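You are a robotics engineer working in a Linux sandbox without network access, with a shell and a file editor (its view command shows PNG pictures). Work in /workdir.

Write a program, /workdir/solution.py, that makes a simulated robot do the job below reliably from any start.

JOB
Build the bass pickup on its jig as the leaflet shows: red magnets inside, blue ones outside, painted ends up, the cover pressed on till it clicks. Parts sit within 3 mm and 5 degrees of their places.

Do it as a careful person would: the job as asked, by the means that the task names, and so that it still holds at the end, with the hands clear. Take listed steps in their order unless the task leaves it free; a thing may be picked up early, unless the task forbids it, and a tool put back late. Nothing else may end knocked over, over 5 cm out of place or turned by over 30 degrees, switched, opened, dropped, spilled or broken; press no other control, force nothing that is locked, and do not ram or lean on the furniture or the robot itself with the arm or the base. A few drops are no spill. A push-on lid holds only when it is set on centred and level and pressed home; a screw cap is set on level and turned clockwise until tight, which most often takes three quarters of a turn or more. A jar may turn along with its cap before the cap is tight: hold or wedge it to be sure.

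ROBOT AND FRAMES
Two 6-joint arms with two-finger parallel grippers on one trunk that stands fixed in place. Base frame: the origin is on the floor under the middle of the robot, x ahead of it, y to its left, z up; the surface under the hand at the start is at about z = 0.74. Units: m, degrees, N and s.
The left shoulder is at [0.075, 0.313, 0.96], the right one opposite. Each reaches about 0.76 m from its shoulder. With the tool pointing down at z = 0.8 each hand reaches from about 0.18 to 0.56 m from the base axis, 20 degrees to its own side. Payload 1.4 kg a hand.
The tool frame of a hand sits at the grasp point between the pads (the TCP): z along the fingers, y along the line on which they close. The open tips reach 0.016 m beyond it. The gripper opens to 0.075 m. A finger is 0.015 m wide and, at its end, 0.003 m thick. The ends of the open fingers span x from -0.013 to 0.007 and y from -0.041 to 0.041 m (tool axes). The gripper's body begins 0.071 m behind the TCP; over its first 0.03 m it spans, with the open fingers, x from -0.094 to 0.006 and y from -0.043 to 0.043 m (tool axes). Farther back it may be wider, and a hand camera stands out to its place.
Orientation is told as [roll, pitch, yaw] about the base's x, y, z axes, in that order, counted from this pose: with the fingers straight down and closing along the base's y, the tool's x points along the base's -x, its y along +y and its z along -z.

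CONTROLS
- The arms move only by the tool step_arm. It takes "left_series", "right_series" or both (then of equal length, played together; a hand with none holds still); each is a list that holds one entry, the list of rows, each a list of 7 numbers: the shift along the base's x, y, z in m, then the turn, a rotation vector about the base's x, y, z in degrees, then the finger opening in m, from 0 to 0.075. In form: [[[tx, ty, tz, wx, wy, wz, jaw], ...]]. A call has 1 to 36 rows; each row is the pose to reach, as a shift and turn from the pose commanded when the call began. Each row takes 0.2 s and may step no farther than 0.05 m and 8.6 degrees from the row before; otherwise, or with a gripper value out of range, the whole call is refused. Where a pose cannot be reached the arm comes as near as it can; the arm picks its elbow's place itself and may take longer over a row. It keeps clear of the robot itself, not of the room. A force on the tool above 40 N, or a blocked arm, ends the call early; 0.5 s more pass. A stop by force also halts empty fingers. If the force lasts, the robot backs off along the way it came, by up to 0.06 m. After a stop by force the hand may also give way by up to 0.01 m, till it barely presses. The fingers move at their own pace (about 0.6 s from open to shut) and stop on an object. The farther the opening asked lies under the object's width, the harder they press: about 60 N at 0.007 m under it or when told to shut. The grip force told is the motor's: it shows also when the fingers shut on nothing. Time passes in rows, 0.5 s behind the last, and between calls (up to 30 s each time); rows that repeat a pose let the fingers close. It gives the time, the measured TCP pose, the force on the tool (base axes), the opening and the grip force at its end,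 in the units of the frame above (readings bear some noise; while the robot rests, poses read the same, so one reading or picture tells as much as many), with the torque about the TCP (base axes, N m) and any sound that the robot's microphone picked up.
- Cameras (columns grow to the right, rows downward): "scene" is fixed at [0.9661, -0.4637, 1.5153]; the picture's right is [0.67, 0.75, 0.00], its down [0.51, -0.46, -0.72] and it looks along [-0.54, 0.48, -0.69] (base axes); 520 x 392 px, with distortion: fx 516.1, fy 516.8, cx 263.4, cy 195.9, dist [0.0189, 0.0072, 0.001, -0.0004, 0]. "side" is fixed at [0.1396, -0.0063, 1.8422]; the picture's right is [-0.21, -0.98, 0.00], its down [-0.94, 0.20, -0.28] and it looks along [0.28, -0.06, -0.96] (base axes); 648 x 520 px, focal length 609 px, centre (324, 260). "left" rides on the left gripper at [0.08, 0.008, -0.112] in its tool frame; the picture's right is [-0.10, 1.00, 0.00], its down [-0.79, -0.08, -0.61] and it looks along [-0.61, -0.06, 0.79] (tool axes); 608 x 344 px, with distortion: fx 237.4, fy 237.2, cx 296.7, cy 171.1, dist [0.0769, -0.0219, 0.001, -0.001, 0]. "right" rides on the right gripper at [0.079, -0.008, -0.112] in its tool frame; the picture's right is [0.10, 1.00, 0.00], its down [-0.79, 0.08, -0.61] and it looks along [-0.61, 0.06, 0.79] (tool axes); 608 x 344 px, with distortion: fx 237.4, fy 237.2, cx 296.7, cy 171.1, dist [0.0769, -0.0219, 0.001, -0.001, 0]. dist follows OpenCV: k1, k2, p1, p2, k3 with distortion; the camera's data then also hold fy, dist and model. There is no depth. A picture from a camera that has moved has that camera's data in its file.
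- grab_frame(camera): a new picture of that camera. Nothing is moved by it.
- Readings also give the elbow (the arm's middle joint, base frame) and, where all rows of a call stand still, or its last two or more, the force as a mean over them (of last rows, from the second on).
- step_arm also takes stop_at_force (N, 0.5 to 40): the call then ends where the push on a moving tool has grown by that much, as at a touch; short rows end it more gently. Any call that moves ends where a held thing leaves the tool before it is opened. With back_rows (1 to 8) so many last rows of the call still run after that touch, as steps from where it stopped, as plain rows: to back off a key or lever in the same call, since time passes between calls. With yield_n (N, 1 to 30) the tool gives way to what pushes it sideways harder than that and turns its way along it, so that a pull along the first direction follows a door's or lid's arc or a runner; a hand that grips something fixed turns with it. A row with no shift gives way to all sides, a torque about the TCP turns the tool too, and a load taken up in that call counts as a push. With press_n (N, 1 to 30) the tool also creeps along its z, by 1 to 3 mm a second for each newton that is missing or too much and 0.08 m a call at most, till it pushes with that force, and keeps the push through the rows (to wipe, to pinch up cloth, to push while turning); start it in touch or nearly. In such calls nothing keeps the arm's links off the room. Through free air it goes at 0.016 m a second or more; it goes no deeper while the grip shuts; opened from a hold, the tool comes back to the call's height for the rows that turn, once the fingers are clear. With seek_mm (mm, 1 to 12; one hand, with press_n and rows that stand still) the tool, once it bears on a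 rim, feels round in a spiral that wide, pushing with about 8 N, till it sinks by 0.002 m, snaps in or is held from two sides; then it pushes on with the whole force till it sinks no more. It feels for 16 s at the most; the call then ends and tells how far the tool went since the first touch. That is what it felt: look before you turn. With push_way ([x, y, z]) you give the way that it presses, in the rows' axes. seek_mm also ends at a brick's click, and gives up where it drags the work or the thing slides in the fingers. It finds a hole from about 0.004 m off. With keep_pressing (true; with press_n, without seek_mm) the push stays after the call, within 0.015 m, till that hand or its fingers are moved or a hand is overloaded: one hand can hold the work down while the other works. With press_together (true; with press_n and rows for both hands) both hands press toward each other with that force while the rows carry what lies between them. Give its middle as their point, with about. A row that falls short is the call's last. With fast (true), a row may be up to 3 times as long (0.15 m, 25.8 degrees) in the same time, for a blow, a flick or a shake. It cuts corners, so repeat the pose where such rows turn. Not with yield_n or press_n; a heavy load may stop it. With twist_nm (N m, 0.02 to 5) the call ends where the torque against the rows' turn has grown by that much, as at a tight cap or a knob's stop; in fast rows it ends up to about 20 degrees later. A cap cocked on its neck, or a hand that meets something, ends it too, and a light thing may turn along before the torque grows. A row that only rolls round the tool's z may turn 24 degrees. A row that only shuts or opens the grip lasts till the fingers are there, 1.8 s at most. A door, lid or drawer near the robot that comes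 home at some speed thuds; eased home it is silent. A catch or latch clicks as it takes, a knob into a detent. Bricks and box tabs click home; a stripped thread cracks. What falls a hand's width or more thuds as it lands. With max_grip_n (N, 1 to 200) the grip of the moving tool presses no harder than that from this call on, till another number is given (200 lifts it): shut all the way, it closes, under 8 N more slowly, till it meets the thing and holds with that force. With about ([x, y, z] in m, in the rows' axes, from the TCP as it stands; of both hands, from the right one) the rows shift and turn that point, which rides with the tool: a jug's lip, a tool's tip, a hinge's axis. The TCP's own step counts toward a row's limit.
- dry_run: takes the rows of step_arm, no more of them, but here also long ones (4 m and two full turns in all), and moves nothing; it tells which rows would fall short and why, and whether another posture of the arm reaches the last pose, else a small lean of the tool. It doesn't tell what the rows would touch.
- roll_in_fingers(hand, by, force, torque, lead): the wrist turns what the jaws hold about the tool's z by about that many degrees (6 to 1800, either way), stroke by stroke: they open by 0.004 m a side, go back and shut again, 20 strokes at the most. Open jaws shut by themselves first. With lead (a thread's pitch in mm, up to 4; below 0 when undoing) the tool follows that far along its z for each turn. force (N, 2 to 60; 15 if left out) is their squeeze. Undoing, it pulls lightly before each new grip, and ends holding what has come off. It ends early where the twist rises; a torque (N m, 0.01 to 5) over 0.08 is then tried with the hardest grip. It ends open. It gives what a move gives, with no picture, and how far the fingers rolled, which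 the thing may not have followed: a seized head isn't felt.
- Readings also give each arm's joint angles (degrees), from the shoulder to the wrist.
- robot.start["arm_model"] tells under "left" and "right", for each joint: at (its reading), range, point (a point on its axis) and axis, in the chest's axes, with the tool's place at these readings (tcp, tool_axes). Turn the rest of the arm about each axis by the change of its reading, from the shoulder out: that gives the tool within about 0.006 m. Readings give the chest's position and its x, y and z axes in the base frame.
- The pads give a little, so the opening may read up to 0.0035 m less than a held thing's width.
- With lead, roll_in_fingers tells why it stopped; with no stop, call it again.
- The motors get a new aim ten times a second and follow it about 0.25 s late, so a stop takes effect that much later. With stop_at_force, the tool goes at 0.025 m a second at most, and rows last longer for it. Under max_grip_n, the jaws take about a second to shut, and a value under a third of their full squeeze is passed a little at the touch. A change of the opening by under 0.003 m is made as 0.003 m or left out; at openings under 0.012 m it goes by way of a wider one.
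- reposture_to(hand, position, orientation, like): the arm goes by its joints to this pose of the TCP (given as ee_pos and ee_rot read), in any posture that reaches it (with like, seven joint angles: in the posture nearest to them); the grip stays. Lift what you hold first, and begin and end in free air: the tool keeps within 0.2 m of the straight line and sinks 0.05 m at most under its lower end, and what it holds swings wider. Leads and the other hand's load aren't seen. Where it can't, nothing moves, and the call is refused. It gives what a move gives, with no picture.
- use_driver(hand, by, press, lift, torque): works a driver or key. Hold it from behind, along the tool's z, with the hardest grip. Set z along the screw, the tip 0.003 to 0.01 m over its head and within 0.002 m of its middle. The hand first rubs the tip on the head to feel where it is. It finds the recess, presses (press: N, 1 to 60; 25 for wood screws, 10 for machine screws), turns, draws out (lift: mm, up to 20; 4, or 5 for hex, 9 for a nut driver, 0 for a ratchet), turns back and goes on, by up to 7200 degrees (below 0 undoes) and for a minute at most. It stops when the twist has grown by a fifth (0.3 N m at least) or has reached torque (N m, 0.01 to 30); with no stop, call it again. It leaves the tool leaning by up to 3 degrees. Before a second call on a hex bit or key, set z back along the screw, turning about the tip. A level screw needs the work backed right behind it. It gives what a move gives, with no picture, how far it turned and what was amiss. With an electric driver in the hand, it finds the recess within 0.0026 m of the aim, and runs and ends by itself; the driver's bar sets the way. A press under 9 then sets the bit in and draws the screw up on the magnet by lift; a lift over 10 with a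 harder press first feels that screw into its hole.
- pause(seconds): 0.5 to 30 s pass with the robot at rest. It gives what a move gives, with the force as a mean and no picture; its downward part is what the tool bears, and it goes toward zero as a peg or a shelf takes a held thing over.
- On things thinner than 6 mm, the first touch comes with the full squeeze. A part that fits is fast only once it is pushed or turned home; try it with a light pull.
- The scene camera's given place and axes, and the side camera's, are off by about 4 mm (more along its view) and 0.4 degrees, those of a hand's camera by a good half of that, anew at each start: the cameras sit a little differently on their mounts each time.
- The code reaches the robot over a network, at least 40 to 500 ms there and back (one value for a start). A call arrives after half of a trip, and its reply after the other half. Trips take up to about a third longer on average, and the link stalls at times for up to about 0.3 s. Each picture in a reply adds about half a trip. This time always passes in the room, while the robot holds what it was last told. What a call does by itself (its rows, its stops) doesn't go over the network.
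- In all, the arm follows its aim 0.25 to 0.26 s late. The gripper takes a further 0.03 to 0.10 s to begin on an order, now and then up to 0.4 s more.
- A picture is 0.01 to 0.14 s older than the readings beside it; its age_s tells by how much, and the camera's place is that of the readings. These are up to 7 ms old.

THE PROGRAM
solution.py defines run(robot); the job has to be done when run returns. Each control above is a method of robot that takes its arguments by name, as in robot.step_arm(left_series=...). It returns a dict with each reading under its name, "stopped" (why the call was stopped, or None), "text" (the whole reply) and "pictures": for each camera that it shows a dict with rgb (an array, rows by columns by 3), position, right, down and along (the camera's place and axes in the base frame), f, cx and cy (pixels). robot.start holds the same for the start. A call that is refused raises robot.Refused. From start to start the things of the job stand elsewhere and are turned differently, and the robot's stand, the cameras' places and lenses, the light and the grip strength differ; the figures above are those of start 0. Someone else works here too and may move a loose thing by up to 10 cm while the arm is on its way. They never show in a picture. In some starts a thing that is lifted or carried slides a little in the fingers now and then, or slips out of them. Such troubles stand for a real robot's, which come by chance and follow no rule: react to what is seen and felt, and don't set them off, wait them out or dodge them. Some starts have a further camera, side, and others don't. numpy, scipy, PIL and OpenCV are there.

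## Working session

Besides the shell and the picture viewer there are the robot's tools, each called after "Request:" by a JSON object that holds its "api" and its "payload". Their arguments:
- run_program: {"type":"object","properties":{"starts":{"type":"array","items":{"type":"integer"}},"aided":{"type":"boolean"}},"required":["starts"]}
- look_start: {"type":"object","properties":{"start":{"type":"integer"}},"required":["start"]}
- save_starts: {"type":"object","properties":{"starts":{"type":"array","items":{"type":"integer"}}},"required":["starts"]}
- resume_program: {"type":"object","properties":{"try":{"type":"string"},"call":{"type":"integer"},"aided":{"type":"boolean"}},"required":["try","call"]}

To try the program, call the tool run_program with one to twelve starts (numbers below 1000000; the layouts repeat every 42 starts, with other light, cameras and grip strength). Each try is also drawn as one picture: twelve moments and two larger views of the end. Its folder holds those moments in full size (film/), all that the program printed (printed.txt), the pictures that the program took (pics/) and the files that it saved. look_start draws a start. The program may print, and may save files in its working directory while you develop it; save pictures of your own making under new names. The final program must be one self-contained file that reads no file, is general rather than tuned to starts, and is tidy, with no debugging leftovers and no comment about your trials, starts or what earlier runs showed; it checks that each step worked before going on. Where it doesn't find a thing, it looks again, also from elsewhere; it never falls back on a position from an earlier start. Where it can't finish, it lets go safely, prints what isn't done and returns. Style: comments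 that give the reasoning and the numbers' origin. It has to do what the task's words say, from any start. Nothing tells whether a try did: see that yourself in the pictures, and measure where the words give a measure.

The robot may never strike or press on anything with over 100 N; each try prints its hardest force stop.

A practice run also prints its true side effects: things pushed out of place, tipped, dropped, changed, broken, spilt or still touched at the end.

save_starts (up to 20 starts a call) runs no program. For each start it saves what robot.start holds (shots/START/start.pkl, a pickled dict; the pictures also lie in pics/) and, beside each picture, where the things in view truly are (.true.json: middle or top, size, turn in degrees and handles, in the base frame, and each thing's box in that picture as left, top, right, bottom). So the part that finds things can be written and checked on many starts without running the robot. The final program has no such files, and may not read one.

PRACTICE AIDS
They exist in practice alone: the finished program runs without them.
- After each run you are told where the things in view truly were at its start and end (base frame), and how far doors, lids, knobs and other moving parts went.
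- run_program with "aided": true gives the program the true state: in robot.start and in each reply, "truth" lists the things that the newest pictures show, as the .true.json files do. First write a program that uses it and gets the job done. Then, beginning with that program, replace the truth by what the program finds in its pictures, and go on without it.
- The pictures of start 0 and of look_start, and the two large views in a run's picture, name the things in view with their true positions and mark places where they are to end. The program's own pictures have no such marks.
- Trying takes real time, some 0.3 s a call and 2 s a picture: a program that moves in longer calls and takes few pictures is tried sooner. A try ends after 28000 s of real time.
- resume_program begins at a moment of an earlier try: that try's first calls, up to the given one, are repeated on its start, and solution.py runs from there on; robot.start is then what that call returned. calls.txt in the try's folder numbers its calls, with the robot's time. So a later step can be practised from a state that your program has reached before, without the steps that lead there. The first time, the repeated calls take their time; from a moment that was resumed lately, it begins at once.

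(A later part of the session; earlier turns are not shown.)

```bash
cd /workdir && cat src/2_view.py src/2b_belief.py
```

```text
# ---------------------------------------------------------------- pictures

PLAN_STEP = 2.0                     # mm per cell in top views of the table
PLAN_X = np.arange(220.0, 800.0, PLAN_STEP)
PLAN_Y = np.arange(-640.0, 640.0, PLAN_STEP)
PLAN = np.stack(np.meshgrid(PLAN_X, PLAN_Y, indexing="ij"), -1)


def sample(image, pixels, smooth=cv2.INTER_LINEAR, border=cv2.BORDER_CONSTANT):
    """The image's values at pixels (... x n x 2)."""
    if pixels.size == 0:
        return np.zeros(pixels.shape[:-1] + image.shape[2:])
    grid = np.clip(pixels, -99, 9999).astype(np.float32).reshape(-1, pixels.shape[-2], 2)
    return cv2.remap(image, grid, None, smooth, borderMode=border).reshape(pixels.shape[:-1] + image.shape[2:])


class Fit:
    """Where a shape lies in a camera: pose, what the edges tell of its twist (an inverse
    covariance), the share of its edges and of its colour that were found, and the share in sight."""

    def __init__(self, pose, information=np.zeros((6, 6)), edges=0.0, colour=0.0, seen=0.0):
        self.pose, self.information = pose, information
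        self.edges, self.colour, self.seen = edges, colour, seen
        self.surprise = 0.0         # squared deviations from the expected pose, if there is one

    @property
    def good(self):
        return self.edges > 0.55 and self.colour > 0.25 and self.seen > 0.2 and self.surprise < 50

    @property
    def merit(self):
        return (self.edges + 0.3 * self.colour) * min(self.seen + 0.5, 1)


class Placed:
    """Something that has a pose in the room."""
    pose = None

    def nudge(self, twist):
        self.pose = self.pose @ from_twist(twist)


class View(Placed):
    """One picture of a hand camera. pose is the camera's best known place in the room. With
    gripper (the camera's pose on the tool, the opening) the hand's own parts are left out."""

    def __init__(self, picture, gripper=None, wood=None):
        self.image = np.asarray(picture["rgb"], np.float32)
        self.focal = np.array([picture["f"], picture.get("fy", picture["f"])])
        self.centre = np.array([picture["cx"], picture["cy"]])
        self.distortion = np.array(picture.get("dist", np.zeros(5)), float)
        self.clear = self._not_gripper(*gripper) if gripper else np.ones(self.image.shape[:2], np.float32)
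        self.tones, self.wood = self._tones(wood)
        self.held, self._likeness = [], {}      # held: the shape and pose of a part in the hand
        blurred = cv2.GaussianBlur(self.image, (0, 0), 1.3)
        across, down = (cv2.Sobel(blurred, -1, a, 1 - a) / 8 for a in (1, 0))
        self.slopes = np.dstack([(a * b).sum(2) * self.clear for a, b in ((across, across), (across, down), (down, down))])

    def project(self, points):
        """Pixels of points given in the camera's axes."""
        depth = np.maximum(points[..., 2], 1.0)
        x, y = points[..., 0] / depth, points[..., 1] / depth
        square = np.minimum(x * x + y * y, 3.0)         # the lens model folds back outside the picture
        k1, k2, p1, p2, k3 = self.distortion
        radial = 1 + square * (k1 + square * (k2 + square * k3))
        return np.stack([x * radial + 2 * p1 * x * y + p2 * (square + 2 * x * x),
                         y * radial + 2 * p2 * x * y + p1 * (square + 2 * y * y)], -1) * self.focal + self.centre

    def pixels(self, points):
        """Pixels of points given in the room."""
        return self.project((np.asarray(points) - self.pose[:3, 3]) @ self.pose[:3, :3])

    def ground(self, pixel, height):
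        """The point in the room at that height which the pixel shows."""
        ray = np.array([0.0, 0.0, 100.0])
        for _ in range(12):
            ray[:2] += 0.85 * ray[2] * (pixel - self.project(ray)) / self.focal
        ray = self.pose[:3, :3] @ ray
        return self.pose[:3, 3] + ray * (height - self.pose[2, 3]) / min(ray[2], -1e-3)

    def _not_gripper(self, mount, gap):
        solids = [np.array([(x, y, z) for x in (-95, 9) for y in (-57, 57) for z in (-61, -75)])]
        for side in (-1, 1):
            sections = [finger_section(z, gap, side) for z in FINGER[:, 0]]
            solids += [np.vstack(pair) for pair in zip(sections, sections[1:])]
        mask = np.ones(self.image.shape[:2], np.uint8)
        for solid in solids:
            outline = self.project(apply(inv(mount), solid)).round().astype(np.int32)
            cv2.fillConvexPoly(mask, cv2.convexHull(outline), 0)
        return cv2.erode(mask, np.ones((5, 5)), borderValue=0).astype(np.float32)

    def _tones(self, wood):
        """Each pixel's colour relative to the wood. The wood's hue is taken from a picture that
        is mostly table and then handed on; its brightness follows the camera's exposure."""
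        red, green, blue = np.log(cv2.GaussianBlur(self.image, (0, 0), 0.7) + 4).transpose(2, 0, 1)
        tones = np.dstack([red - green, blue - green, green])
        open_tones = tones[self.clear > 0]
        if wood is None:
            wood = np.median(open_tones[open_tones[:, 0] - open_tones[:, 1] > 0.25], 0)
        wooden = open_tones[(np.abs(open_tones - wood) < (0.07, 0.12, 0.7)).all(1)]
        if len(wooden) > 5000:
            wood = np.r_[wood[:2], np.percentile(wooden[:, 2], 65)]
        red, blue, green = (tones - wood).astype(np.float32).transpose(2, 0, 1)
        return np.dstack([red, blue, red + 0.65 * blue, green]), wood

    def likeness(self, colour):
        """How well each pixel matches a colour, from 0 to 1."""
        if colour not in self._likeness:
            low, high = np.float32(COLOURS[colour]).T
            inside = np.minimum(self.tones - low, high - self.tones) / COLOUR_SOFTNESS
            self._likeness[colour] = np.clip(0.5 + 0.5 * inside.min(2), 0, 1) * self.clear
        return self._likeness[colour]

    def shows(self, points, blockers=()):
        """Which points (camera axes) are in the picture and behind neither the gripper nor one
        of the blockers (shape, pose in the camera), each taken as a box."""
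        shown = (sample(self.clear, self.project(points)) > 0.99) & (points[:, 2] > 30)
        shown &= (points[:, :2] ** 2).sum(1) < 2.9 * points[:, 2] ** 2
        for shape, pose in blockers:
            back = inv(pose)
            rays = points @ back[:3, :3].T + 1e-9
            low, high = shape.corners(1.5)[[0, -1]] + [0.5 * UP, -0.7 * UP]
            a, b = (low - back[:3, 3]) / rays, (high - back[:3, 3]) / rays
            enter, leave = np.minimum(a, b).max(1), np.maximum(a, b).min(1)
            shown &= ~((enter < leave) & (enter < 1) & (leave > 0))
        return shown

    def outline(self, shape, pose, blockers=()):
        """The shape's edge points in sight: in its own axes, their pixels, the edge's normal in the
        picture, their weights, the share they make of all that face the camera, and the side of
        each normal that lies outside the shape."""
        local, along, face_a, face_b, wall = np.split(shape.edges[:, :15], 5, 1)
        crease, foot = shape.edges[:, 15:].T > 0
        to_eye = inv(pose)[:3, 3] - local
        sees_a, sees_b = (face_a * to_eye).sum(1) > 0, (face_b * to_eye).sum(1) > 0
        pixels = self.project(apply(pose, local))
        run = self.project(apply(pose, local + 0.1 * along)) - pixels
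        normals = run[:, ::-1] * (1, -1) / (norm(run, axis=1, keepdims=True) + 1e-9)
        # Rims less than 3.5 pixels apart blur into one edge, which lies less surely at the upper one.
        apart = np.abs(((self.project(apply(pose, local + wall)) - pixels) * normals).sum(1)) * sees_b
        merged = (apart < 3.5) & (apart > 0)
        weights = np.where(merged, 1 / (1 + (apart / 0.8) ** 2), np.where(foot, 0.3, 1.0))
        facing = ((sees_a != sees_b) | (sees_a & crease)) & ~(merged & foot)
        points = apply(pose, local)
        keep = facing & self.shows(points, blockers)
        outward = np.sign(((self.project(apply(pose, local + face_a + face_b)) - pixels) * normals).sum(1)) * (sees_a != sees_b)
        return local[keep], pixels[keep], normals[keep], weights[keep], keep.sum() / max(facing.sum(), 1), outward[keep]

    def edge_offsets(self, pixels, normals, reach):
        """How far along each normal the likeliest edge lies, and its steepness (levels per pixel)."""
        offsets = np.arange(-reach - 3, reach + 3.01, 0.5)
        sideways = np.array([-1.0, 0.0, 1.0])[:, None, None] * (normals[:, ::-1] * (1, -1))
        lines = (pixels + sideways)[:, :, None] + offsets[:, None] * normals[:, None]
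        profiles = sample(self.image, lines, cv2.INTER_CUBIC, cv2.BORDER_REPLICATE).mean(0)
        steep = 2 * norm(gaussian_filter1d(profiles, 1.4, axis=1, order=1), axis=2)[:, 5:-5]
        offsets = offsets[6:-6]
        before, here, after = steep[:, :-2], steep[:, 1:-1], steep[:, 2:]
        peaks = here * ((here >= before) & (here > after))
        best = np.arange(len(pixels)), (peaks * np.exp(-0.5 * (offsets / reach) ** 2)).argmax(1)
        bend = np.minimum(before[best] - 2 * here[best] + after[best], -1e-6)
        return offsets[best[1]] + np.clip(0.25 * (before[best] - after[best]) / bend, -0.25, 0.25), peaks[best]

    def facing(self, surface, pose, blockers):
        """Those of the points (with normals) that are in sight."""
        points, normals = np.split(surface, 2, 1)
        return points[(((inv(pose)[:3, 3] - points) * normals).sum(1) > 0) & self.shows(apply(pose, points), blockers)]

    def colour_at(self, colour, poses, points):
        if colour is None or len(points) == 0:
            return 0.5
        return sample(self.likeness(colour), self.project(apply(poses, points))).mean(-1)

    def search(self, shape, pose, covariance, blockers):
        """The pose, within the covariance, that best fits the patch of colour and the blurred
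        edges. Found by drawing many poses and narrowing in on the best of them. The colour
        pulls from afar and so leads at first; the edges are more exact and take over."""
        random = np.random.default_rng(0)
        mean, scatter, stiffness = np.zeros(6), 1.5 * covariance, inv(covariance)
        for count, lead in zip((900, 600, 500, 400, 300, 300, 250, 200, 200, 150, 150, 150), np.linspace(1, 0.2, 12)):
            middle = pose @ from_twist(mean)
            local, _, normals = self.outline(shape, middle, blockers)[:3]
            if len(local) < 8:
                break
            local, (across, down) = local[::1 + len(local) // 110], normals[::1 + len(local) // 110].T
            twists = mean + random.standard_normal((count, 6)) @ np.linalg.cholesky(scatter).T
            poses = pose @ from_twist(twists)
            slopes = sample(self.slopes, self.project(apply(poses, local)))
            steep = np.sqrt(np.abs(slopes[..., 0] * across ** 2 + 2 * slopes[..., 1] * across * down + slopes[..., 2] * down ** 2))
            inside, outside = (self.colour_at(shape.colour, poses, self.facing(surface, middle, blockers))
                               for surface in (shape.skin, shape.halo))
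            scores = (steep / (steep + 8)).mean(1) + lead * (inside - outside) - 0.004 * ((twists @ stiffness) * twists).sum(1)
            best = twists[np.argsort(-scores)[:max(count // 20, 20)]]
            mean, scatter = best.mean(0), 0.75 * np.cov(best.T) + 0.25 * scatter
        return pose @ from_twist(mean)

    def polish(self, shape, start, expected, covariance, blockers):
        """Robust least squares on the edges from the start pose, held toward the expected one.
        The outline's swell is a seventh unknown, lest it pass for nearness."""
        pose, nudges = start, np.eye(6) * [0.01, 0.01, 0.01, 1e-4, 1e-4, 1e-4]
        stiffness = block_diag(inv(covariance), shape.swell ** -2)
        for reach in (3.0, 2.0, 1.5, 1.5):
            local, pixels, normals, weights, seen, outward = self.outline(shape, pose, blockers)
            if len(local) < 8:
                return Fit(expected)
            offsets, steep = self.edge_offsets(pixels, normals, reach)
            moved = self.project(apply(pose @ from_twist(nudges), local)) - pixels
            slopes = np.c_[(moved * normals).sum(2).T / np.diag(nudges), outward]
            # Neighbouring points share their errors, so all together count as 30 of 0.25 pixel.
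            trust = weights * np.clip((steep - 3) / 9, 0, 1) * min(1, 30 / len(local)) / 0.25 ** 2
            prior, change = np.r_[to_twist(inv(expected) @ pose), 0], np.zeros(7)
            for width in reach * np.array([0.6, 0.4, 0.3, 0.25, 0.25]):
                robust = trust / (1 + ((offsets - slopes @ change) / width) ** 2)
                told = slopes.T @ (slopes * robust[:, None])
                change = np.linalg.solve(told + stiffness, slopes.T @ (robust * offsets) - stiffness @ prior)
            pose = pose @ from_twist(change[:6])
        information = told[:6, :6] - np.outer(told[6, :6], told[6, :6]) / (told + stiffness)[6, 6]
        found = (np.abs(offsets - slopes @ change) < 0.5 + 0.3 / np.sqrt(weights)) & (steep > 4)
        colour = self.colour_at(shape.colour, pose, self.facing(shape.skin, pose, blockers))
        note_swell(self, shape, change[6])
        return Fit(pose, information, np.average(found, weights=np.sqrt(weights)), colour, seen)

    def fit(self, shape, expected, covariance, blockers=()):
        """Measures a shape that is expected at a pose (camera axes) with that covariance."""
        near = self.polish(shape, expected, expected, covariance, blockers)
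        if near.seen == 0 or near.edges > 0.9:
            return near
        far = self.polish(shape, self.search(shape, expected, covariance, blockers), expected, covariance, blockers)
        return far if far.merit > near.merit else near

    def spots(self, colour):
        """The middles of lone patches of a colour that have about the size of a magnet's end."""
        likeness = self.likeness(colour)
        count, labels, boxes, middles = cv2.connectedComponentsWithStats((likeness > 0.5).astype(np.uint8))
        spots = []
        for label in range(1, count):
            if boxes[label, 4] < 6:
                continue
            rows, columns = np.nonzero(labels == label)
            middle = self.ground(middles[label], TABLE + 18)
            sight = self.pose[:3, 3] - middle
            across = np.cross(sight, self.pose[:3, 1]) / norm(np.cross(sight, self.pose[:3, 1]))
            axes = self.pixels(middle + [across, np.cross(sight, across) / norm(sight)]) - middles[label]
            extent = 4 * np.sqrt(np.linalg.eigvalsh(np.cov((np.c_[columns, rows] @ inv(axes)).T)).clip(0))
            if 8 < extent[1] < 18 and extent[0] > 2.5:
                spots.append(middles[label])
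        return np.array(spots).reshape(-1, 2)


def top_view(views, colour, height):
    """A map of the table at a height: +1 where the views show the colour, -1 where they show
    bare wood, -0.3 for other things (which may lie on top) and 0 where none of them sees."""
    total, count = np.zeros(PLAN.shape[:2], np.float32), np.zeros(PLAN.shape[:2], np.float32)
    for view in views:
        pixels = view.pixels(np.dstack([PLAN, np.full(PLAN.shape[:2], height)]))
        total += sample(1.3 * view.likeness(colour) - 0.7 * view.likeness("wood") - 0.3 * view.clear, pixels)
        count += sample(view.clear, pixels)
    return total / np.maximum(count, 1)


def patches(views, shape, height, count):
    """The level poses at that height in which the shape's top best covers its colour, with
    something else all round it, best first. Their y points away from the robot, as the boards' does."""
    length, width, thickness = shape.size
    plan = top_view(views, shape.colour, height + thickness)
    radius = int((np.hypot(length, width) / 2 + 14) / PLAN_STEP)
    x, y = np.mgrid[-radius:radius + 1, -radius:radius + 1] * PLAN_STEP
    yaws, scores = np.arange(-180, 0, 7.5) * DEG, []
    for yaw in yaws:
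        outside = np.maximum(np.abs(x * np.cos(yaw) + y * np.sin(yaw)) - length / 2,
                             np.abs(y * np.cos(yaw) - x * np.sin(yaw)) - width / 2)
        body, rim = (outside < -1) & (outside > -25), (outside > 2) & (outside < 12)
        scores.append(cv2.filter2D(plan, -1, body / body.sum(), borderType=cv2.BORDER_CONSTANT)
                      - cv2.filter2D(plan.clip(0), -1, rim / rim.sum(), borderType=cv2.BORDER_CONSTANT))
    best, turn, found = np.max(scores, 0), np.argmax(scores, 0), []
    while len(found) < count and best.max() > 0.05:
        cell = np.unravel_index(best.argmax(), best.shape)
        found.append(flat(*PLAN[cell], height, yaws[turn[cell]]))
        best[norm(PLAN - PLAN[cell], axis=2) < 0.8 * width] = 0
    return found


# ---------------------------------------------------------------- what is believed

class Belief:
    """One Kalman filter over all that is in doubt: the joints' offsets, the things' poses and
    the cameras' poses in the pictures still in use. Each such item has six numbers and a method
    nudge. Whatever is measured in a picture thus also corrects the arm that took it."""

    def __init__(self):
        self.items, self.doubt = [], np.zeros((0, 0))

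    def slots(self, item):
        return 6 * self.items.index(item) + np.arange(6)

    def rates(self, *sources):
        rates = np.zeros((6, len(self.doubt)))
        for item, block in sources:
            rates[:, self.slots(item)] = block
        return rates

    def drop(self, item):
        if item in self.items:
            self.doubt = np.delete(np.delete(self.doubt, self.slots(item), 0), self.slots(item), 1)
            self.items.remove(item)

    def add(self, item, covariance, *sources):
        """Takes in an item with a doubt of its own and that of its sources (item, rates)."""
        self.drop(item)
        rates = self.rates(*sources)
        shared = rates @ self.doubt
        self.doubt = np.block([[self.doubt, shared.T], [shared, shared @ rates.T + covariance]])
        self.items.append(item)

    def loosen(self, item, covariance):
        self.doubt[np.ix_(self.slots(item), self.slots(item))] += covariance

    def fade(self, offsets, kept):
        offsets.values = offsets.values * kept
        self.doubt[self.slots(offsets)] *= kept
        self.doubt[:, self.slots(offsets)] *= kept
        self.loosen(offsets, offsets.covariance * (1 - kept ** 2))

    def between(self, view, thing):
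        """How the thing's pose in the view depends on all items, and its covariance. To that
        comes what a fit is off by however sharp the picture, more so from afar."""
        rates = self.rates((thing, np.eye(6)), (view, -carried(view.pose, thing.pose)))
        distance = norm((view.pose - thing.pose)[:3, 3])
        return rates, rates @ self.doubt @ rates.T + spread(0.1, 0.1, 0.2, 0.3, 0.15, 0.1) * (distance / 150) ** 2

    def learn(self, view, thing, fit):
        """Takes in a fit that was held toward the expected pose with the covariance above."""
        rates, covariance = self.between(view, thing)
        gain, rest = self.doubt @ rates.T, fit.pose
        for _ in range(2):          # twice, as large turns are not quite linear
            weighed = np.linalg.solve(covariance, to_twist(inv(thing.pose) @ view.pose @ rest))
            for item, change in zip(self.items, (gain @ weighed).reshape(-1, 6)):
                item.nudge(change)
            rest = rest @ from_twist((rates @ gain - covariance) @ weighed)
        self.doubt -= gain @ fit.information @ inv(covariance @ fit.information + np.eye(6)) @ gain.T
        self.doubt = (self.doubt + self.doubt.T) / 2
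```

```bash
cd /workdir && cat t47.py th.sh e4.py devwrap.py build.sh; timeout 200 python3 t47.py 033 cover
```

```text
"""t47.py runs [word]: threading attempts from notes + log: which move ended them"""
import sys,glob,re,pickle,numpy as np,collections
def attempts(prefixes):
    out=[]
    for d in sorted(sum((glob.glob(f'/workdir/runs/{p}*') for p in prefixes.split(',')),[])):
        L=pickle.load(open(d+'/log.pkl','rb'));name=None;cur=None
        rows=lambda k:len([v for a,v in L[k][1].items() if a.endswith('series')][0][0]) if L[k][0]=='step_arm' else -1
        for l in open(d+'/notes.txt'):
            m=re.match(r'\[(\d+)\] (\S+)(.*)',l)
            if not m:continue
            k,w,rest=int(m[1]),m[2],m[3]
            if w=='route':name=re.sub(' (left|right).*','',rest).strip().split()[-1];lean=int(re.search(r'lean(-?\d+)',rest)[1]);n=0
            if w=='deliver':cur=dict(run=d.split('/')[-1].replace('start',''),k=k,name=name,lean=lean,seq=[],n=n,end='tilt');n+=1
            if w=='thread':
                if not cur['seq']:out.append(cur)
                off=np.array(re.findall(r'-?\d+\.\d+',rest)[:6],float);r=rows(k-1)
                cur['seq'].append(('s' if not cur['seq'] else 't' if r==14 else 'd' if r in(4,5) else 'p',off))
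            if w in('threaded','missed'):cur['end']=w
    return out
if __name__=='__main__':
    A=attempts(sys.argv[1]);np.set_printoptions(precision=1,suppress=True,floatmode='fixed')
    for name in ('baseplate','coil','magnet','plate','cover'):
        c=collections.Counter((''.join(s for s,_ in a['seq']).lstrip('s').lstrip('t'),a['end']) for a in A if a['name']==name)
        print(name,sorted(c.items(),key=lambda x:-x[1]))
    if len(sys.argv)>2:
        for a in A:
            if a['name']==sys.argv[2] and a['end']!='threaded':print(a['run'],a['k'],a['lean'],a['n'],a['end'],*[f"{s}{o[[0,1,2]]}" for s,o in a['seq'][-4:]],a['seq'][-1][1][3:])
#!/bin/bash
# th.sh run word : last measure of each threading attempt
awk -v w="$2" '/ route /{f=index($0,w)>0} f' runs/$1/notes.txt | awk '/ route /{print "\n" $0} /deliver/{s=$1; n=0} /thread /{p2=p1;p1=last;last=$0;n++} /threaded|missed/{print "\n" s, n, last, $2} / down /{print $3,$4}' | sed -E 's/ +/ /g; s/\[[0-9]+\] thread //; s/\] \[ ?-?0.00 .*\]/]/' | tr '\n' '~' | sed 's/~~/\n/g; s/~/ | /g'; echo


# experiment: several threadings per part, with deliberate offsets
_deliver = Builder.deliver
_rng = np.random.default_rng(5)
def _exp_deliver(self, arm, seat):
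    part = arm.load
    for k in range(0 if part.shape.kind == "upright" and len(self.seated) % 2 else 3):
        cost, turn, drop = self.way_down(arm, seat)
        if cost >= NEVER: break
        a = _rng.random() * 2 * np.pi
        r = 0 if part.shape is COVER and k else 1.7
        bias = flat(r * np.cos(a), r * np.sin(a), 0)
        note("deliver", cost, drop, "EXP", bias[:2, 3], "biased" if k == 0 else "true")
        first = seat.guides[0]
        self.travel(arm, lifted(first.pose, first.entry + 26) @ turn @ inv(arm.hold))
        self.look(arm)
        self.line_up(arm, first, turn @ bias) and all(self.coax(arm, g, turn @ bias if k == 0 else turn) for g in seat.guides)
        self.must(arm, arm.ease())
        self.must(arm, arm.slide_to(lifted(arm.pose(), 18), pace=4, free=False))
    _deliver(self, arm, seat)
Builder.deliver = _exp_deliver


# ================================================================ development wrapper
import pickle as _pickle, time as _time, traceback as _tb, os as _os
np.set_printoptions(precision=2, suppress=True, linewidth=170, floatmode="fixed")
_STATE = {"calls": 0, "log": [], "shots": 0}
DRAW = True


def note(*items):
    out = []
    for i in items:
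        if isinstance(i, np.ndarray) and i.shape == (6,) and not (items[-1] is i and items[0] == "thread"):
            i = i / [1, 1, 1, DEG, DEG, DEG]
        out.append(f"{i:.2f}" if isinstance(i, float) else str(i))
    print(f"[{_STATE['calls']}]", *out, flush=True, file=_STATE.get("out"))


def describe(r):
    T = r.tool
    return (f"{r.arm.name} c{r.cost:.1f} lean{np.arcsin(-r.grasp[0, 2] * np.sign(r.grasp[1, 1])) / DEG:.0f} x{point(r.grasp, FINGERTIP)[0]:.0f} "
            f"z{point(r.grasp, FINGERTIP)[2]:.1f} yaw{np.arctan2(-T[0, 1], T[1, 1]) / DEG:.0f}" + ("" if r.seat.entry else f" ->rest {r.seat.pose[:2, 3].round()}"))


def _pack(reply):
    reply = dict(reply)
    reply["pictures"] = {c: dict(p, rgb=cv2.imencode(".png", p["rgb"])[1]) for c, p in (reply.get("pictures") or {}).items()}
    return reply


class _Logged:
    def __init__(self, robot):
        self.robot, self.start, self.Refused = robot, robot.start, robot.Refused
        _STATE["log"].append(("start", {}, _pack(robot.start)))

    def __getattr__(self, name):
        def call(**kw):
            reply = getattr(self.robot, name)(**kw)
            _STATE["calls"] += 1
            _STATE["log"].append((name, kw, _pack(reply)))
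            if reply.get("stopped") or any(w in reply["text"] for w in ("click", "thud", "crack", "sound", "heard", "out of reach")):
                note("!!", reply.get("stopped"), "|", [l[:200] for l in reply["text"].split("\n") if not l.startswith(("left_", "right_", "chest", "t:", "stopped")) and "joints allow" not in l])
            return reply
        return call


_fit, _polish = View.fit, View.polish


def _logged_fit(self, shape, expected, covariance, blockers=()):
    fit = _fit(self, shape, expected, covariance, blockers)
    fit.swell = getattr(self, "swell", 0)
    self.__dict__.setdefault("fits", []).append((shape, fit, blockers))
    return fit


View.fit = _logged_fit


def note_swell(view, shape, swell):
    view.swell = swell


def note_fit(view, shape, fit):
    view.__dict__.setdefault("fits", []).append((shape, fit, ()))


_look = Arm.look


def _draw(view):
    k = 2
    im = cv2.resize(np.ascontiguousarray(np.clip(view.image, 0, 255).astype(np.uint8)[..., ::-1]), None, fx=k, fy=k, interpolation=cv2.INTER_CUBIC)
    row = 0
    for shape, fit, blockers in getattr(view, "fits", [])[-12:]:
        if fit.seen > 0:
            c = (0, 255, 0) if fit.good else (0, 0, 255)
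            for p in view.outline(shape, fit.pose, blockers)[1]:
                cv2.circle(im, tuple(np.round(((p + .5) * k - .5) * 16).astype(int)), 14, c, -1, cv2.LINE_AA, 4)
            row += 1
            cv2.putText(im, f"{shape.colour} e{fit.edges:.2f} c{fit.colour:.2f} s{fit.seen:.2f} z{fit.surprise:.0f}", (4, 18 * row), 0, 0.55, c, 1, cv2.LINE_AA)
    _os.makedirs("fits", exist_ok=True)
    cv2.imwrite(f"fits/{view.call:03d}.jpg", im, [cv2.IMWRITE_JPEG_QUALITY, 88])


def _logged_look(self):
    if DRAW and _STATE.get("view") is not None:
        _draw(_STATE["view"])
    view = _look(self)
    view.call, _STATE["view"] = _STATE["calls"], view
    return view


Arm.look = _logged_look
_run = run


def run(robot):
    t0 = _time.process_time()
    _out = open("notes.txt", "w") if not _STATE.get("replay") else None
    _STATE["out"] = _out
    try:
        _run(_Logged(robot))
    except Exception:
        print(_tb.format_exc()[-400:])
    finally:
        if DRAW and _STATE.get("view") is not None:
            _draw(_STATE["view"])
        if not _STATE.get("replay"):
            _pickle.dump(_STATE["log"], open("log.pkl", "wb"))
        print(f"cpu {_time.process_time() - t0:.0f} s, calls {_STATE['calls']}, t {_STATE['log'][-1][2].get('t')}")
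#!/bin/bash
# build.sh [final]: concatenates the pieces into solution.py (with the logging wrapper unless final)
cd /workdir
if [ "$1" = final ]; then cat src/[0-9]*.py | grep -v -E '^ *note(_fit|_swell)?\(' > solution.py; else cat src/[0-9]*.py devwrap.py > solution.py; fi
python3 -m py_compile solution.py && wc -l solution.py
baseplate [(('dp', 'threaded'), 5), (('d', 'threaded'), 5), (('dpppp', 'missed'), 3), (('dppp', 'threaded'), 2), (('dpppp', 'threaded'), 1), (('', 'tilt'), 1)]
coil [(('dpppp', 'missed'), 5), (('d', 'threaded'), 5), (('dp', 'threaded'), 3), (('dpppp', 'threaded'), 3), (('d', 'missed'), 2), (('', 'tilt'), 1), (('dpp', 'threaded'), 1)]
magnet [(('d', 'threaded'), 19), (('dpppp', 'missed'), 8), (('dp', 'threaded'), 6), (('dpp', 'threaded'), 3), (('dppp', 'threaded'), 3), (('dpppp', 'threaded'), 1)]
plate [(('dp', 'threaded'), 8), (('d', 'threaded'), 6), (('dpppp', 'missed'), 1), (('dppp', 'threaded'), 1)]
cover [(('dppppp', 'threaded'), 5), (('dpppp', 'threaded'), 3), (('dpp', 'threaded'), 2), (('dppp', 'threaded'), 2), (('dppppppp', 'threaded'), 2), (('', 'tilt'), 1), (('dpppp', 'missed'), 1)]
033_39 509 -32 1 tilt s[-0.1 -0.2  7.7] [-0.3  4.3 -0.0]
033_65 508 4 1 missed p[ 0.1  0.4 -0.3] p[ 0.0  0.4 -0.2] p[-0.0  0.4 -0.1] p[-0.2  0.8 -0.1] [-0.4 -1.0 -0.0]
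```

```bash
cd /workdir && for s in 30 39 65 45; do echo "== $s"; awk '/ route /{print "\n" $3,$4,$5,$6,$7,$8} /deliver/{s=$0; n=0} /thread /{last=$0;n++} /threaded|missed/{print s, "n="n, last, $2}' runs/033_start$s/notes.txt | sed -E 's/ +/ /g; s/\[[0-9]+\] thread //; s/\] \[ ?-?0.00 .*\]/]/; s/deliver [0-9.]+ [0-9.]+ //' | grep -v '^$' | cut -c1-130; done
```

```text
== 30
baseplate left c4.5 lean-20 x8 z3.0
[26] EXP [ 0.58 -1.60] biased n=9 [ 0.95 0.84 0.05 0.16 -0.20 -0.04] missed
[49] EXP [ 0.61 -1.59] true n=5 [ -1.31 -0.68 -10.08 0.24 0.63 -0.22] threaded
[63] EXP [-1.69 -0.16] true n=5 [-0.82 -0.61 -4.18 -0.64 -0.10 -0.12] threaded
[77] 0.00 n=7 [-1.66 -0.64 -4.79 -0.73 0.27 -0.16] threaded
coil right c0.0 lean-0 x-10 z3.0
[111] EXP [-0.38 1.66] biased n=4 [-1.70 -1.19 -9.06 -0.18 0.48 -0.12] threaded
[124] EXP [1.60 0.57] true n=7 [ 2.70 0.18 -0.34 -0.22 -0.18 0.17] missed
[142] EXP [-1.26 1.14] true n=8 [-1.31 -0.04 -0.49 0.22 -0.82 -0.14] missed
[162] 0.00 n=5 [-0.82 0.45 -3.83 -0.45 0.65 -0.05] threaded
blue magnet right c0.0 lean4 x-0
[192] EXP [-1.43 0.92] biased n=8 [-3.88 -0.09 -0.46 -0.33 0.33 0.01] missed
[212] EXP [1.63 0.48] true n=6 [ 1.14 -0.48 -11.57 -0.64 -0.36 -0.39] threaded
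[228] EXP [1.62 0.51] true n=5 [ 0.94 -0.57 -6.30 -0.11 -0.84 0.09] threaded
[242] 0.00 n=3 [ 0.94 -0.51 -10.95 -0.97 -0.60 -0.52] threaded
red magnet right c0.0 lean4 x-0
[264] 0.00 n=4 [ 0.44 -0.32 -5.00 -0.29 -1.02 0.18] threaded
red magnet right c0.0 lean4 x-0
[290] EXP [ 1.70 -0.01] biased n=8 [ 0.27 -0.32 -11.02 -0.72 -1.55 -0.10] threaded
[310] EXP [-0.98 -1.39] true n=8 [-1.33 -1.48 -2.12 -1.02 0.29 -0.03] missed
[330] EXP [0.17 1.69] true n=3 [ 0.59 0.05 -3.69 -0.69 -0.28 -0.00] threaded
[340] 0.00 n=4 [-0.05 -0.29 -5.84 -0.39 -0.78 0.08] threaded
blue magnet right c0.0 lean4 x-0
[366] 0.00 n=5 [ 0.25 -0.19 -4.23 -0.22 -0.82 0.21] threaded
top plate left c2.0 lean-20 x-10
[396] EXP [-1.56 0.68] biased n=5 [ 0.36 -1.79 -8.39 -0.61 0.88 -0.28] threaded
[410] EXP [ 1.68 -0.27] true n=5 [-1.35 -0.95 -8.27 -0.60 1.17 0.04] threaded
[424] EXP [ 1.36 -1.02] true n=4 [-1.43 -1.06 -8.15 -0.17 1.22 -0.14] threaded
[436] 0.00 n=5 [-1.42 -1.14 -7.74 -0.61 0.40 -0.12] threaded
cover left c1.6 lean-20 x-10 z12.6
[464] EXP [ 0.95 -1.41] biased n=7 [-1.22 0.03 -3.39 -0.39 0.58 0.21] threaded
[464] EXP [ 0.95 -1.41] biased n=11 [ -1.44 1.52 -10.67 -0.22 0.34 -0.45] threaded
[489] EXP [-0.00 0.00] true n=4 [-1.20 -0.69 -5.16 -0.73 0.55 0.09] threaded
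[489] EXP [-0.00 0.00] true n=6 [-1.82 -1.03 -8.20 -0.97 0.57 0.07] threaded
[504] EXP [-0.00 0.00] true n=3 [-0.63 -1.41 -3.44 -0.61 0.44 0.01] threaded
[504] EXP [-0.00 0.00] true n=6 [ -1.99 -0.96 -11.63 -0.77 0.82 -0.29] threaded
[519] 0.00 n=7 [-0.54 -1.06 -3.78 -0.19 0.32 -0.09] threaded
[519] 0.00 n=10 [ -2.11 -1.02 -10.01 -0.36 0.58 -0.17] threaded
== 39
baseplate left c5.3 lean-28 x-18 z1.5
[30] EXP [ 0.58 -1.60] biased n=5 [-0.01 1.39 -6.56 0.42 2.22 0.16] threaded
[45] EXP [ 0.61 -1.59] true n=5 [-0.21 -0.31 -5.96 -0.10 0.32 0.03] threaded
[59] EXP [-1.69 -0.16] true n=11 [-1.25 0.18 -0.23 0.09 -0.40 0.30] missed
[86] 0.00 n=5 [-0.24 -0.35 -6.13 -0.22 0.51 -0.02] threaded
coil right c0.4 lean-12 x-10 z4.6
[125] EXP [1.60 0.57] true n=10 [ 1.47 -1.05 -0.08 0.05 0.36 0.03] missed
[149] EXP [-1.26 1.14] true n=5 [-0.71 1.02 -3.49 0.38 0.16 0.20] threaded
[163] 0.00 n=5 [-0.19 0.82 -3.93 0.62 0.27 0.07] threaded
blue magnet right c0.0 lean4 x-0
[191] EXP [-1.43 0.92] biased n=9 [-2.62 0.32 -1.61 -0.11 0.04 0.77] missed
[213] EXP [1.63 0.48] true n=4 [ 0.29 -0.77 -10.03 -0.91 0.15 -0.39] threaded
[225] EXP [1.62 0.51] true n=5 [ 0.28 -0.85 -8.33 -1.25 -0.54 -0.30] threaded
[239] 0.00 n=4 [ 0.33 -0.75 -3.54 -0.60 -0.62 0.13] threaded
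red magnet right c0.0 lean4 x-0
[266] 0.00 n=3 [ 0.04 -0.52 -5.47 -0.66 -0.23 -0.06] threaded
red magnet right c0.0 lean4 x-0
[291] EXP [ 1.70 -0.01] biased n=8 [ -0.08 -0.89 -15.50 -1.32 -0.50 0.38] threaded
[312] EXP [-0.98 -1.39] true n=10 [-1.34 -1.35 -2.04 -0.53 0.14 0.35] missed
[336] EXP [0.17 1.69] true n=4 [ 0.46 0.07 -4.20 -0.76 0.10 -0.30] threaded
[348] 0.00 n=5 [ 0.35 -0.83 -5.36 -0.72 0.04 -0.16] threaded
blue magnet right c0.6 lean8 x-1
[376] 0.00 n=5 [ 0.25 -0.83 -2.65 -0.48 -0.06 -0.11] threaded
top plate left c5.7 lean-32 x-10
[406] EXP [-1.56 0.68] biased n=6 [ 1.37 0.03 -1.19 -0.58 -2.26 -0.04] missed
[423] EXP [ 1.68 -0.27] true n=4 [ 1.79 -0.95 -5.55 0.05 0.29 0.02] threaded
[435] EXP [ 1.36 -1.02] true n=3 [ -0.94 -1.64 -10.13 -0.95 -1.27 0.82] threaded
[445] 4.00 n=4 [-0.34 -1.84 -5.64 0.05 0.95 -0.10] threaded
cover right c4.0 lean-32 x-18 z14.0
[479] EXP [ 0.95 -1.41] biased n=12 [ -3.07 3.04 -14.04 0.89 1.29 0.31] threaded
[479] EXP [ 0.95 -1.41] biased n=13 [ -2.68 2.80 -10.37 0.99 1.22 -0.15] threaded
[515] EXP [-0.00 0.00] true n=6 [-1.38 1.74 -5.08 0.65 0.04 -0.31] threaded
[515] EXP [-0.00 0.00] true n=9 [ -1.49 1.70 -10.08 0.38 0.16 0.14] threaded
[536] 0.00 n=3 [ 0.14 1.70 -4.02 0.85 0.04 0.16] threaded
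[536] 0.00 n=5 [-1.29 1.59 -7.86 0.80 0.42 -0.02] threaded
== 65
baseplate left c0.6 lean4 x-2 z-1.5
[26] EXP [ 0.58 -1.60] biased n=5 [-0.50 1.24 -9.35 0.06 0.07 0.07] threaded
[41] EXP [ 0.61 -1.59] true n=6 [-0.00 -0.21 -9.21 0.05 -0.41 -0.17] threaded
[57] EXP [-1.69 -0.16] true n=4 [-0.93 -0.14 -3.69 -0.71 0.26 -0.10] threaded
[69] 0.00 n=4 [-0.76 -0.38 -3.56 -0.39 0.13 0.13] threaded
coil left c0.0 lean-0 x-10 z3.0
[95] EXP [-0.38 1.66] biased n=8 [ 0.41 -1.58 -10.20 -1.17 -0.44 0.03] threaded
[115] EXP [1.60 0.57] true n=3 [ 0.64 -0.61 -3.90 -0.80 0.08 0.00] threaded
[125] EXP [-1.26 1.14] true n=8 [ 0.50 -0.60 -10.29 -1.28 -0.43 -0.05] threaded
[145] 0.00 n=5 [ 0.14 -0.79 -4.02 -0.94 -0.40 0.13] threaded
red magnet left c0.0 lean8 x-1
[182] EXP [-1.43 0.92] biased n=8 [-4.92 -0.33 -0.93 -0.48 1.23 -0.50] missed
[202] EXP [1.63 0.48] true n=5 [ 1.36 -1.15 -12.42 -1.60 -0.36 0.52] threaded
[216] EXP [1.62 0.51] true n=4 [ 0.46 -1.04 -4.96 -1.42 -0.24 -0.11] threaded
[228] 0.00 n=4 [-0.26 -1.07 -2.64 -0.72 0.28 -0.04] threaded
red magnet left c1.4 lean28 x-2
[255] 0.00 n=3 [-0.22 -1.33 -5.86 -0.39 -0.08 0.08] threaded
blue magnet left c1.5 lean24 x-2
[293] EXP [ 1.70 -0.01] biased n=6 [ -0.99 0.70 -11.27 0.47 -0.07 0.27] threaded
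[311] EXP [-0.98 -1.39] true n=8 [-2.70 2.65 -0.95 1.26 1.34 0.31] missed
[332] EXP [0.17 1.69] true n=7 [-4.31 1.87 -0.72 -0.05 1.57 -0.42] missed
[351] 0.00 n=3 [-0.42 0.81 -3.07 0.54 0.44 0.04] threaded
blue magnet right c2.1 lean20 x-2
[377] 0.00 n=5 [ 0.38 -1.04 -3.17 -0.29 -0.29 -0.21] threaded
top plate left c0.0 lean-0 x-10
[411] EXP [-1.56 0.68] biased n=6 [ 0.74 -1.54 -9.29 -0.49 0.65 0.28] threaded
[427] EXP [ 1.68 -0.27] true n=7 [ 1.32 -0.49 -9.18 -0.80 -0.29 -0.27] threaded
[445] EXP [ 1.36 -1.02] true n=5 [ 0.38 -1.34 -8.91 -0.55 -0.08 0.32] threaded
[459] 0.00 n=4 [-1.06 -1.77 -5.84 -0.57 0.59 0.14] threaded
cover left c0.7 lean4 x-10 z10.5
[487] EXP [ 0.95 -1.41] biased n=4 [-0.43 -0.55 -3.46 -0.52 0.02 -0.09] threaded
[487] EXP [ 0.95 -1.41] biased n=9 [-0.96 -0.20 -8.28 -1.51 -0.19 -0.13] threaded
[508] EXP [-0.00 0.00] true n=7 [-0.23 0.77 -0.12 -0.42 -0.97 -0.00] missed
[526] EXP [-0.00 0.00] true n=5 [ 0.95 -1.44 -4.16 -0.84 -0.90 -0.02] threaded
[526] EXP [-0.00 0.00] true n=7 [-0.45 -1.48 -8.54 -1.36 -0.23 0.05] threaded
[543] 0.00 n=9 [-0.78 -1.85 -4.17 -0.60 -0.83 -0.15] threaded
[543] 0.00 n=11 [-1.04 -1.61 -7.81 -0.92 -0.55 -0.04] threaded
== 45
baseplate left c8.1 lean-28 x-18 z1.5
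[26] EXP [ 0.58 -1.60] biased n=6 [-1.19 1.31 -5.10 -0.26 1.06 0.10] threaded
[44] EXP [ 0.61 -1.59] true n=8 [ 0.75 -2.60 -0.09 -0.17 -0.01 0.01] missed
[71] 4.00 n=6 [-2.09 -0.18 -5.30 -0.63 -0.05 0.27] threaded
[90] 4.00 n=3 [-1.31 -0.84 -5.55 -0.39 0.36 -0.26] threaded
coil right c6.2 lean-48 x-10 z8.6
[118] EXP [-0.38 1.66] biased n=2 [ 1.35 4.03 0.71 0.19 1.44 -0.10] missed
[127] EXP [1.60 0.57] true n=8 [ 2.32 -1.55 0.09 -0.21 -0.44 0.39] missed
[148] EXP [-1.26 1.14] true n=8 [-0.63 1.19 -9.66 0.23 0.04 0.48] threaded
[168] 0.00 n=7 [ 1.34 -1.91 0.04 1.09 -0.46 -0.07] missed
coil left c8.3 lean-44 x-10 z8.2
[220] EXP [-1.43 0.92] biased n=2 [ 6.16 -1.45 -0.25 -0.12 -0.43 0.28] missed
[228] EXP [1.63 0.48] true n=8 [ 0.52 -0.22 -10.36 0.69 0.00 0.12] threaded
[248] EXP [1.62 0.51] true n=10 [ 0.36 -0.17 -10.42 -0.08 -0.01 -0.02] threaded
[273] 0.00 n=5 [ 0.06 -0.20 -10.41 0.09 0.17 -0.21] threaded
blue magnet right c1.9 lean32 x-2
[302] EXP [ 1.70 -0.01] biased n=14 [-1.69 -0.80 -6.70 0.42 1.28 0.74] threaded
[335] EXP [-0.98 -1.39] true n=6 [-0.98 -0.51 -6.58 0.77 0.45 -0.24] threaded
[351] EXP [0.17 1.69] true n=4 [-0.50 -0.52 -5.07 -0.55 0.44 0.29] threaded
[363] 0.00 n=7 [-0.44 -0.42 -6.95 -0.45 0.69 -0.16] threaded
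red magnet right c2.4 lean32 x-2
[395] 0.00 n=7 [ 0.48 -0.78 -11.80 -0.21 1.65 -0.18] threaded
red magnet left c3.7 lean32 x-2
red magnet left c6.7 lean36 x-3
[480] EXP [-1.56 0.68] biased n=9 [-2.26 0.54 -1.32 0.81 3.43 -0.84] missed
[505] EXP [ 1.68 -0.27] true n=4 [ 1.81 0.91 -14.06 0.48 -0.92 0.02] threaded
[517] EXP [ 1.36 -1.02] true n=4 [ 0.95 0.53 -3.53 0.03 -0.38 -0.15] threaded
[529] 0.00 n=4 [ 0.59 1.00 -5.58 0.20 -0.60 -0.16] threaded
blue magnet right c6.3 lean4 x-0
blue magnet left c1.3 lean24 x-2
[578] 0.00 n=9 [ 0.41 1.00 -11.08 1.57 2.38 0.01] threaded
top plate left c8.8 lean-32 x-10
[614] EXP [ 0.95 -1.41] biased n=6 [ -2.71 -0.69 -10.43 -1.30 0.39 0.33] threaded
[630] EXP [-1.33 1.06] true n=8 [-2.09 -1.09 -4.09 0.11 0.18 -0.15] threaded
[650] EXP [-1.70 0.07] true n=5 [-1.88 -2.01 -5.92 -0.10 0.42 0.00] threaded
[664] 4.00 n=4 [-3.17 -2.32 -9.68 -1.16 -0.36 0.11] threaded
cover left c6.2 lean-36 x-10 z14.4
[690] EXP [-0.76 -1.52] biased n=11 [ 0.13 0.78 -5.13 0.30 0.29 -0.29] threaded
[690] EXP [-0.76 -1.52] biased n=13 [-1.43 0.10 -7.92 0.19 0.32 0.08] threaded
[719] EXP [0.00 0.00] true n=5 [-0.49 -1.52 -4.55 -0.09 0.12 -0.21] threaded
[719] EXP [0.00 0.00] true n=10 [-1.44 -1.34 -9.21 -0.08 -0.17 0.15] threaded
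[743] EXP [-0.00 -0.00] true n=9 [-1.40 0.46 -3.06 0.53 0.06 0.06] threaded
[743] EXP [-0.00 -0.00] true n=13 [-1.25 -1.38 -9.56 -0.37 -1.86 0.07] threaded
[772] 4.00 n=7 [-1.00 -0.17 -5.22 -0.14 0.26 -0.21] threaded
[772] 4.00 n=12 [ -0.37 -1.01 -10.96 -1.12 -1.12 0.66] threaded
```

```bash
cd /workdir && ./build.sh && cp -r src src_034
```

```text
1926 solution.py
```

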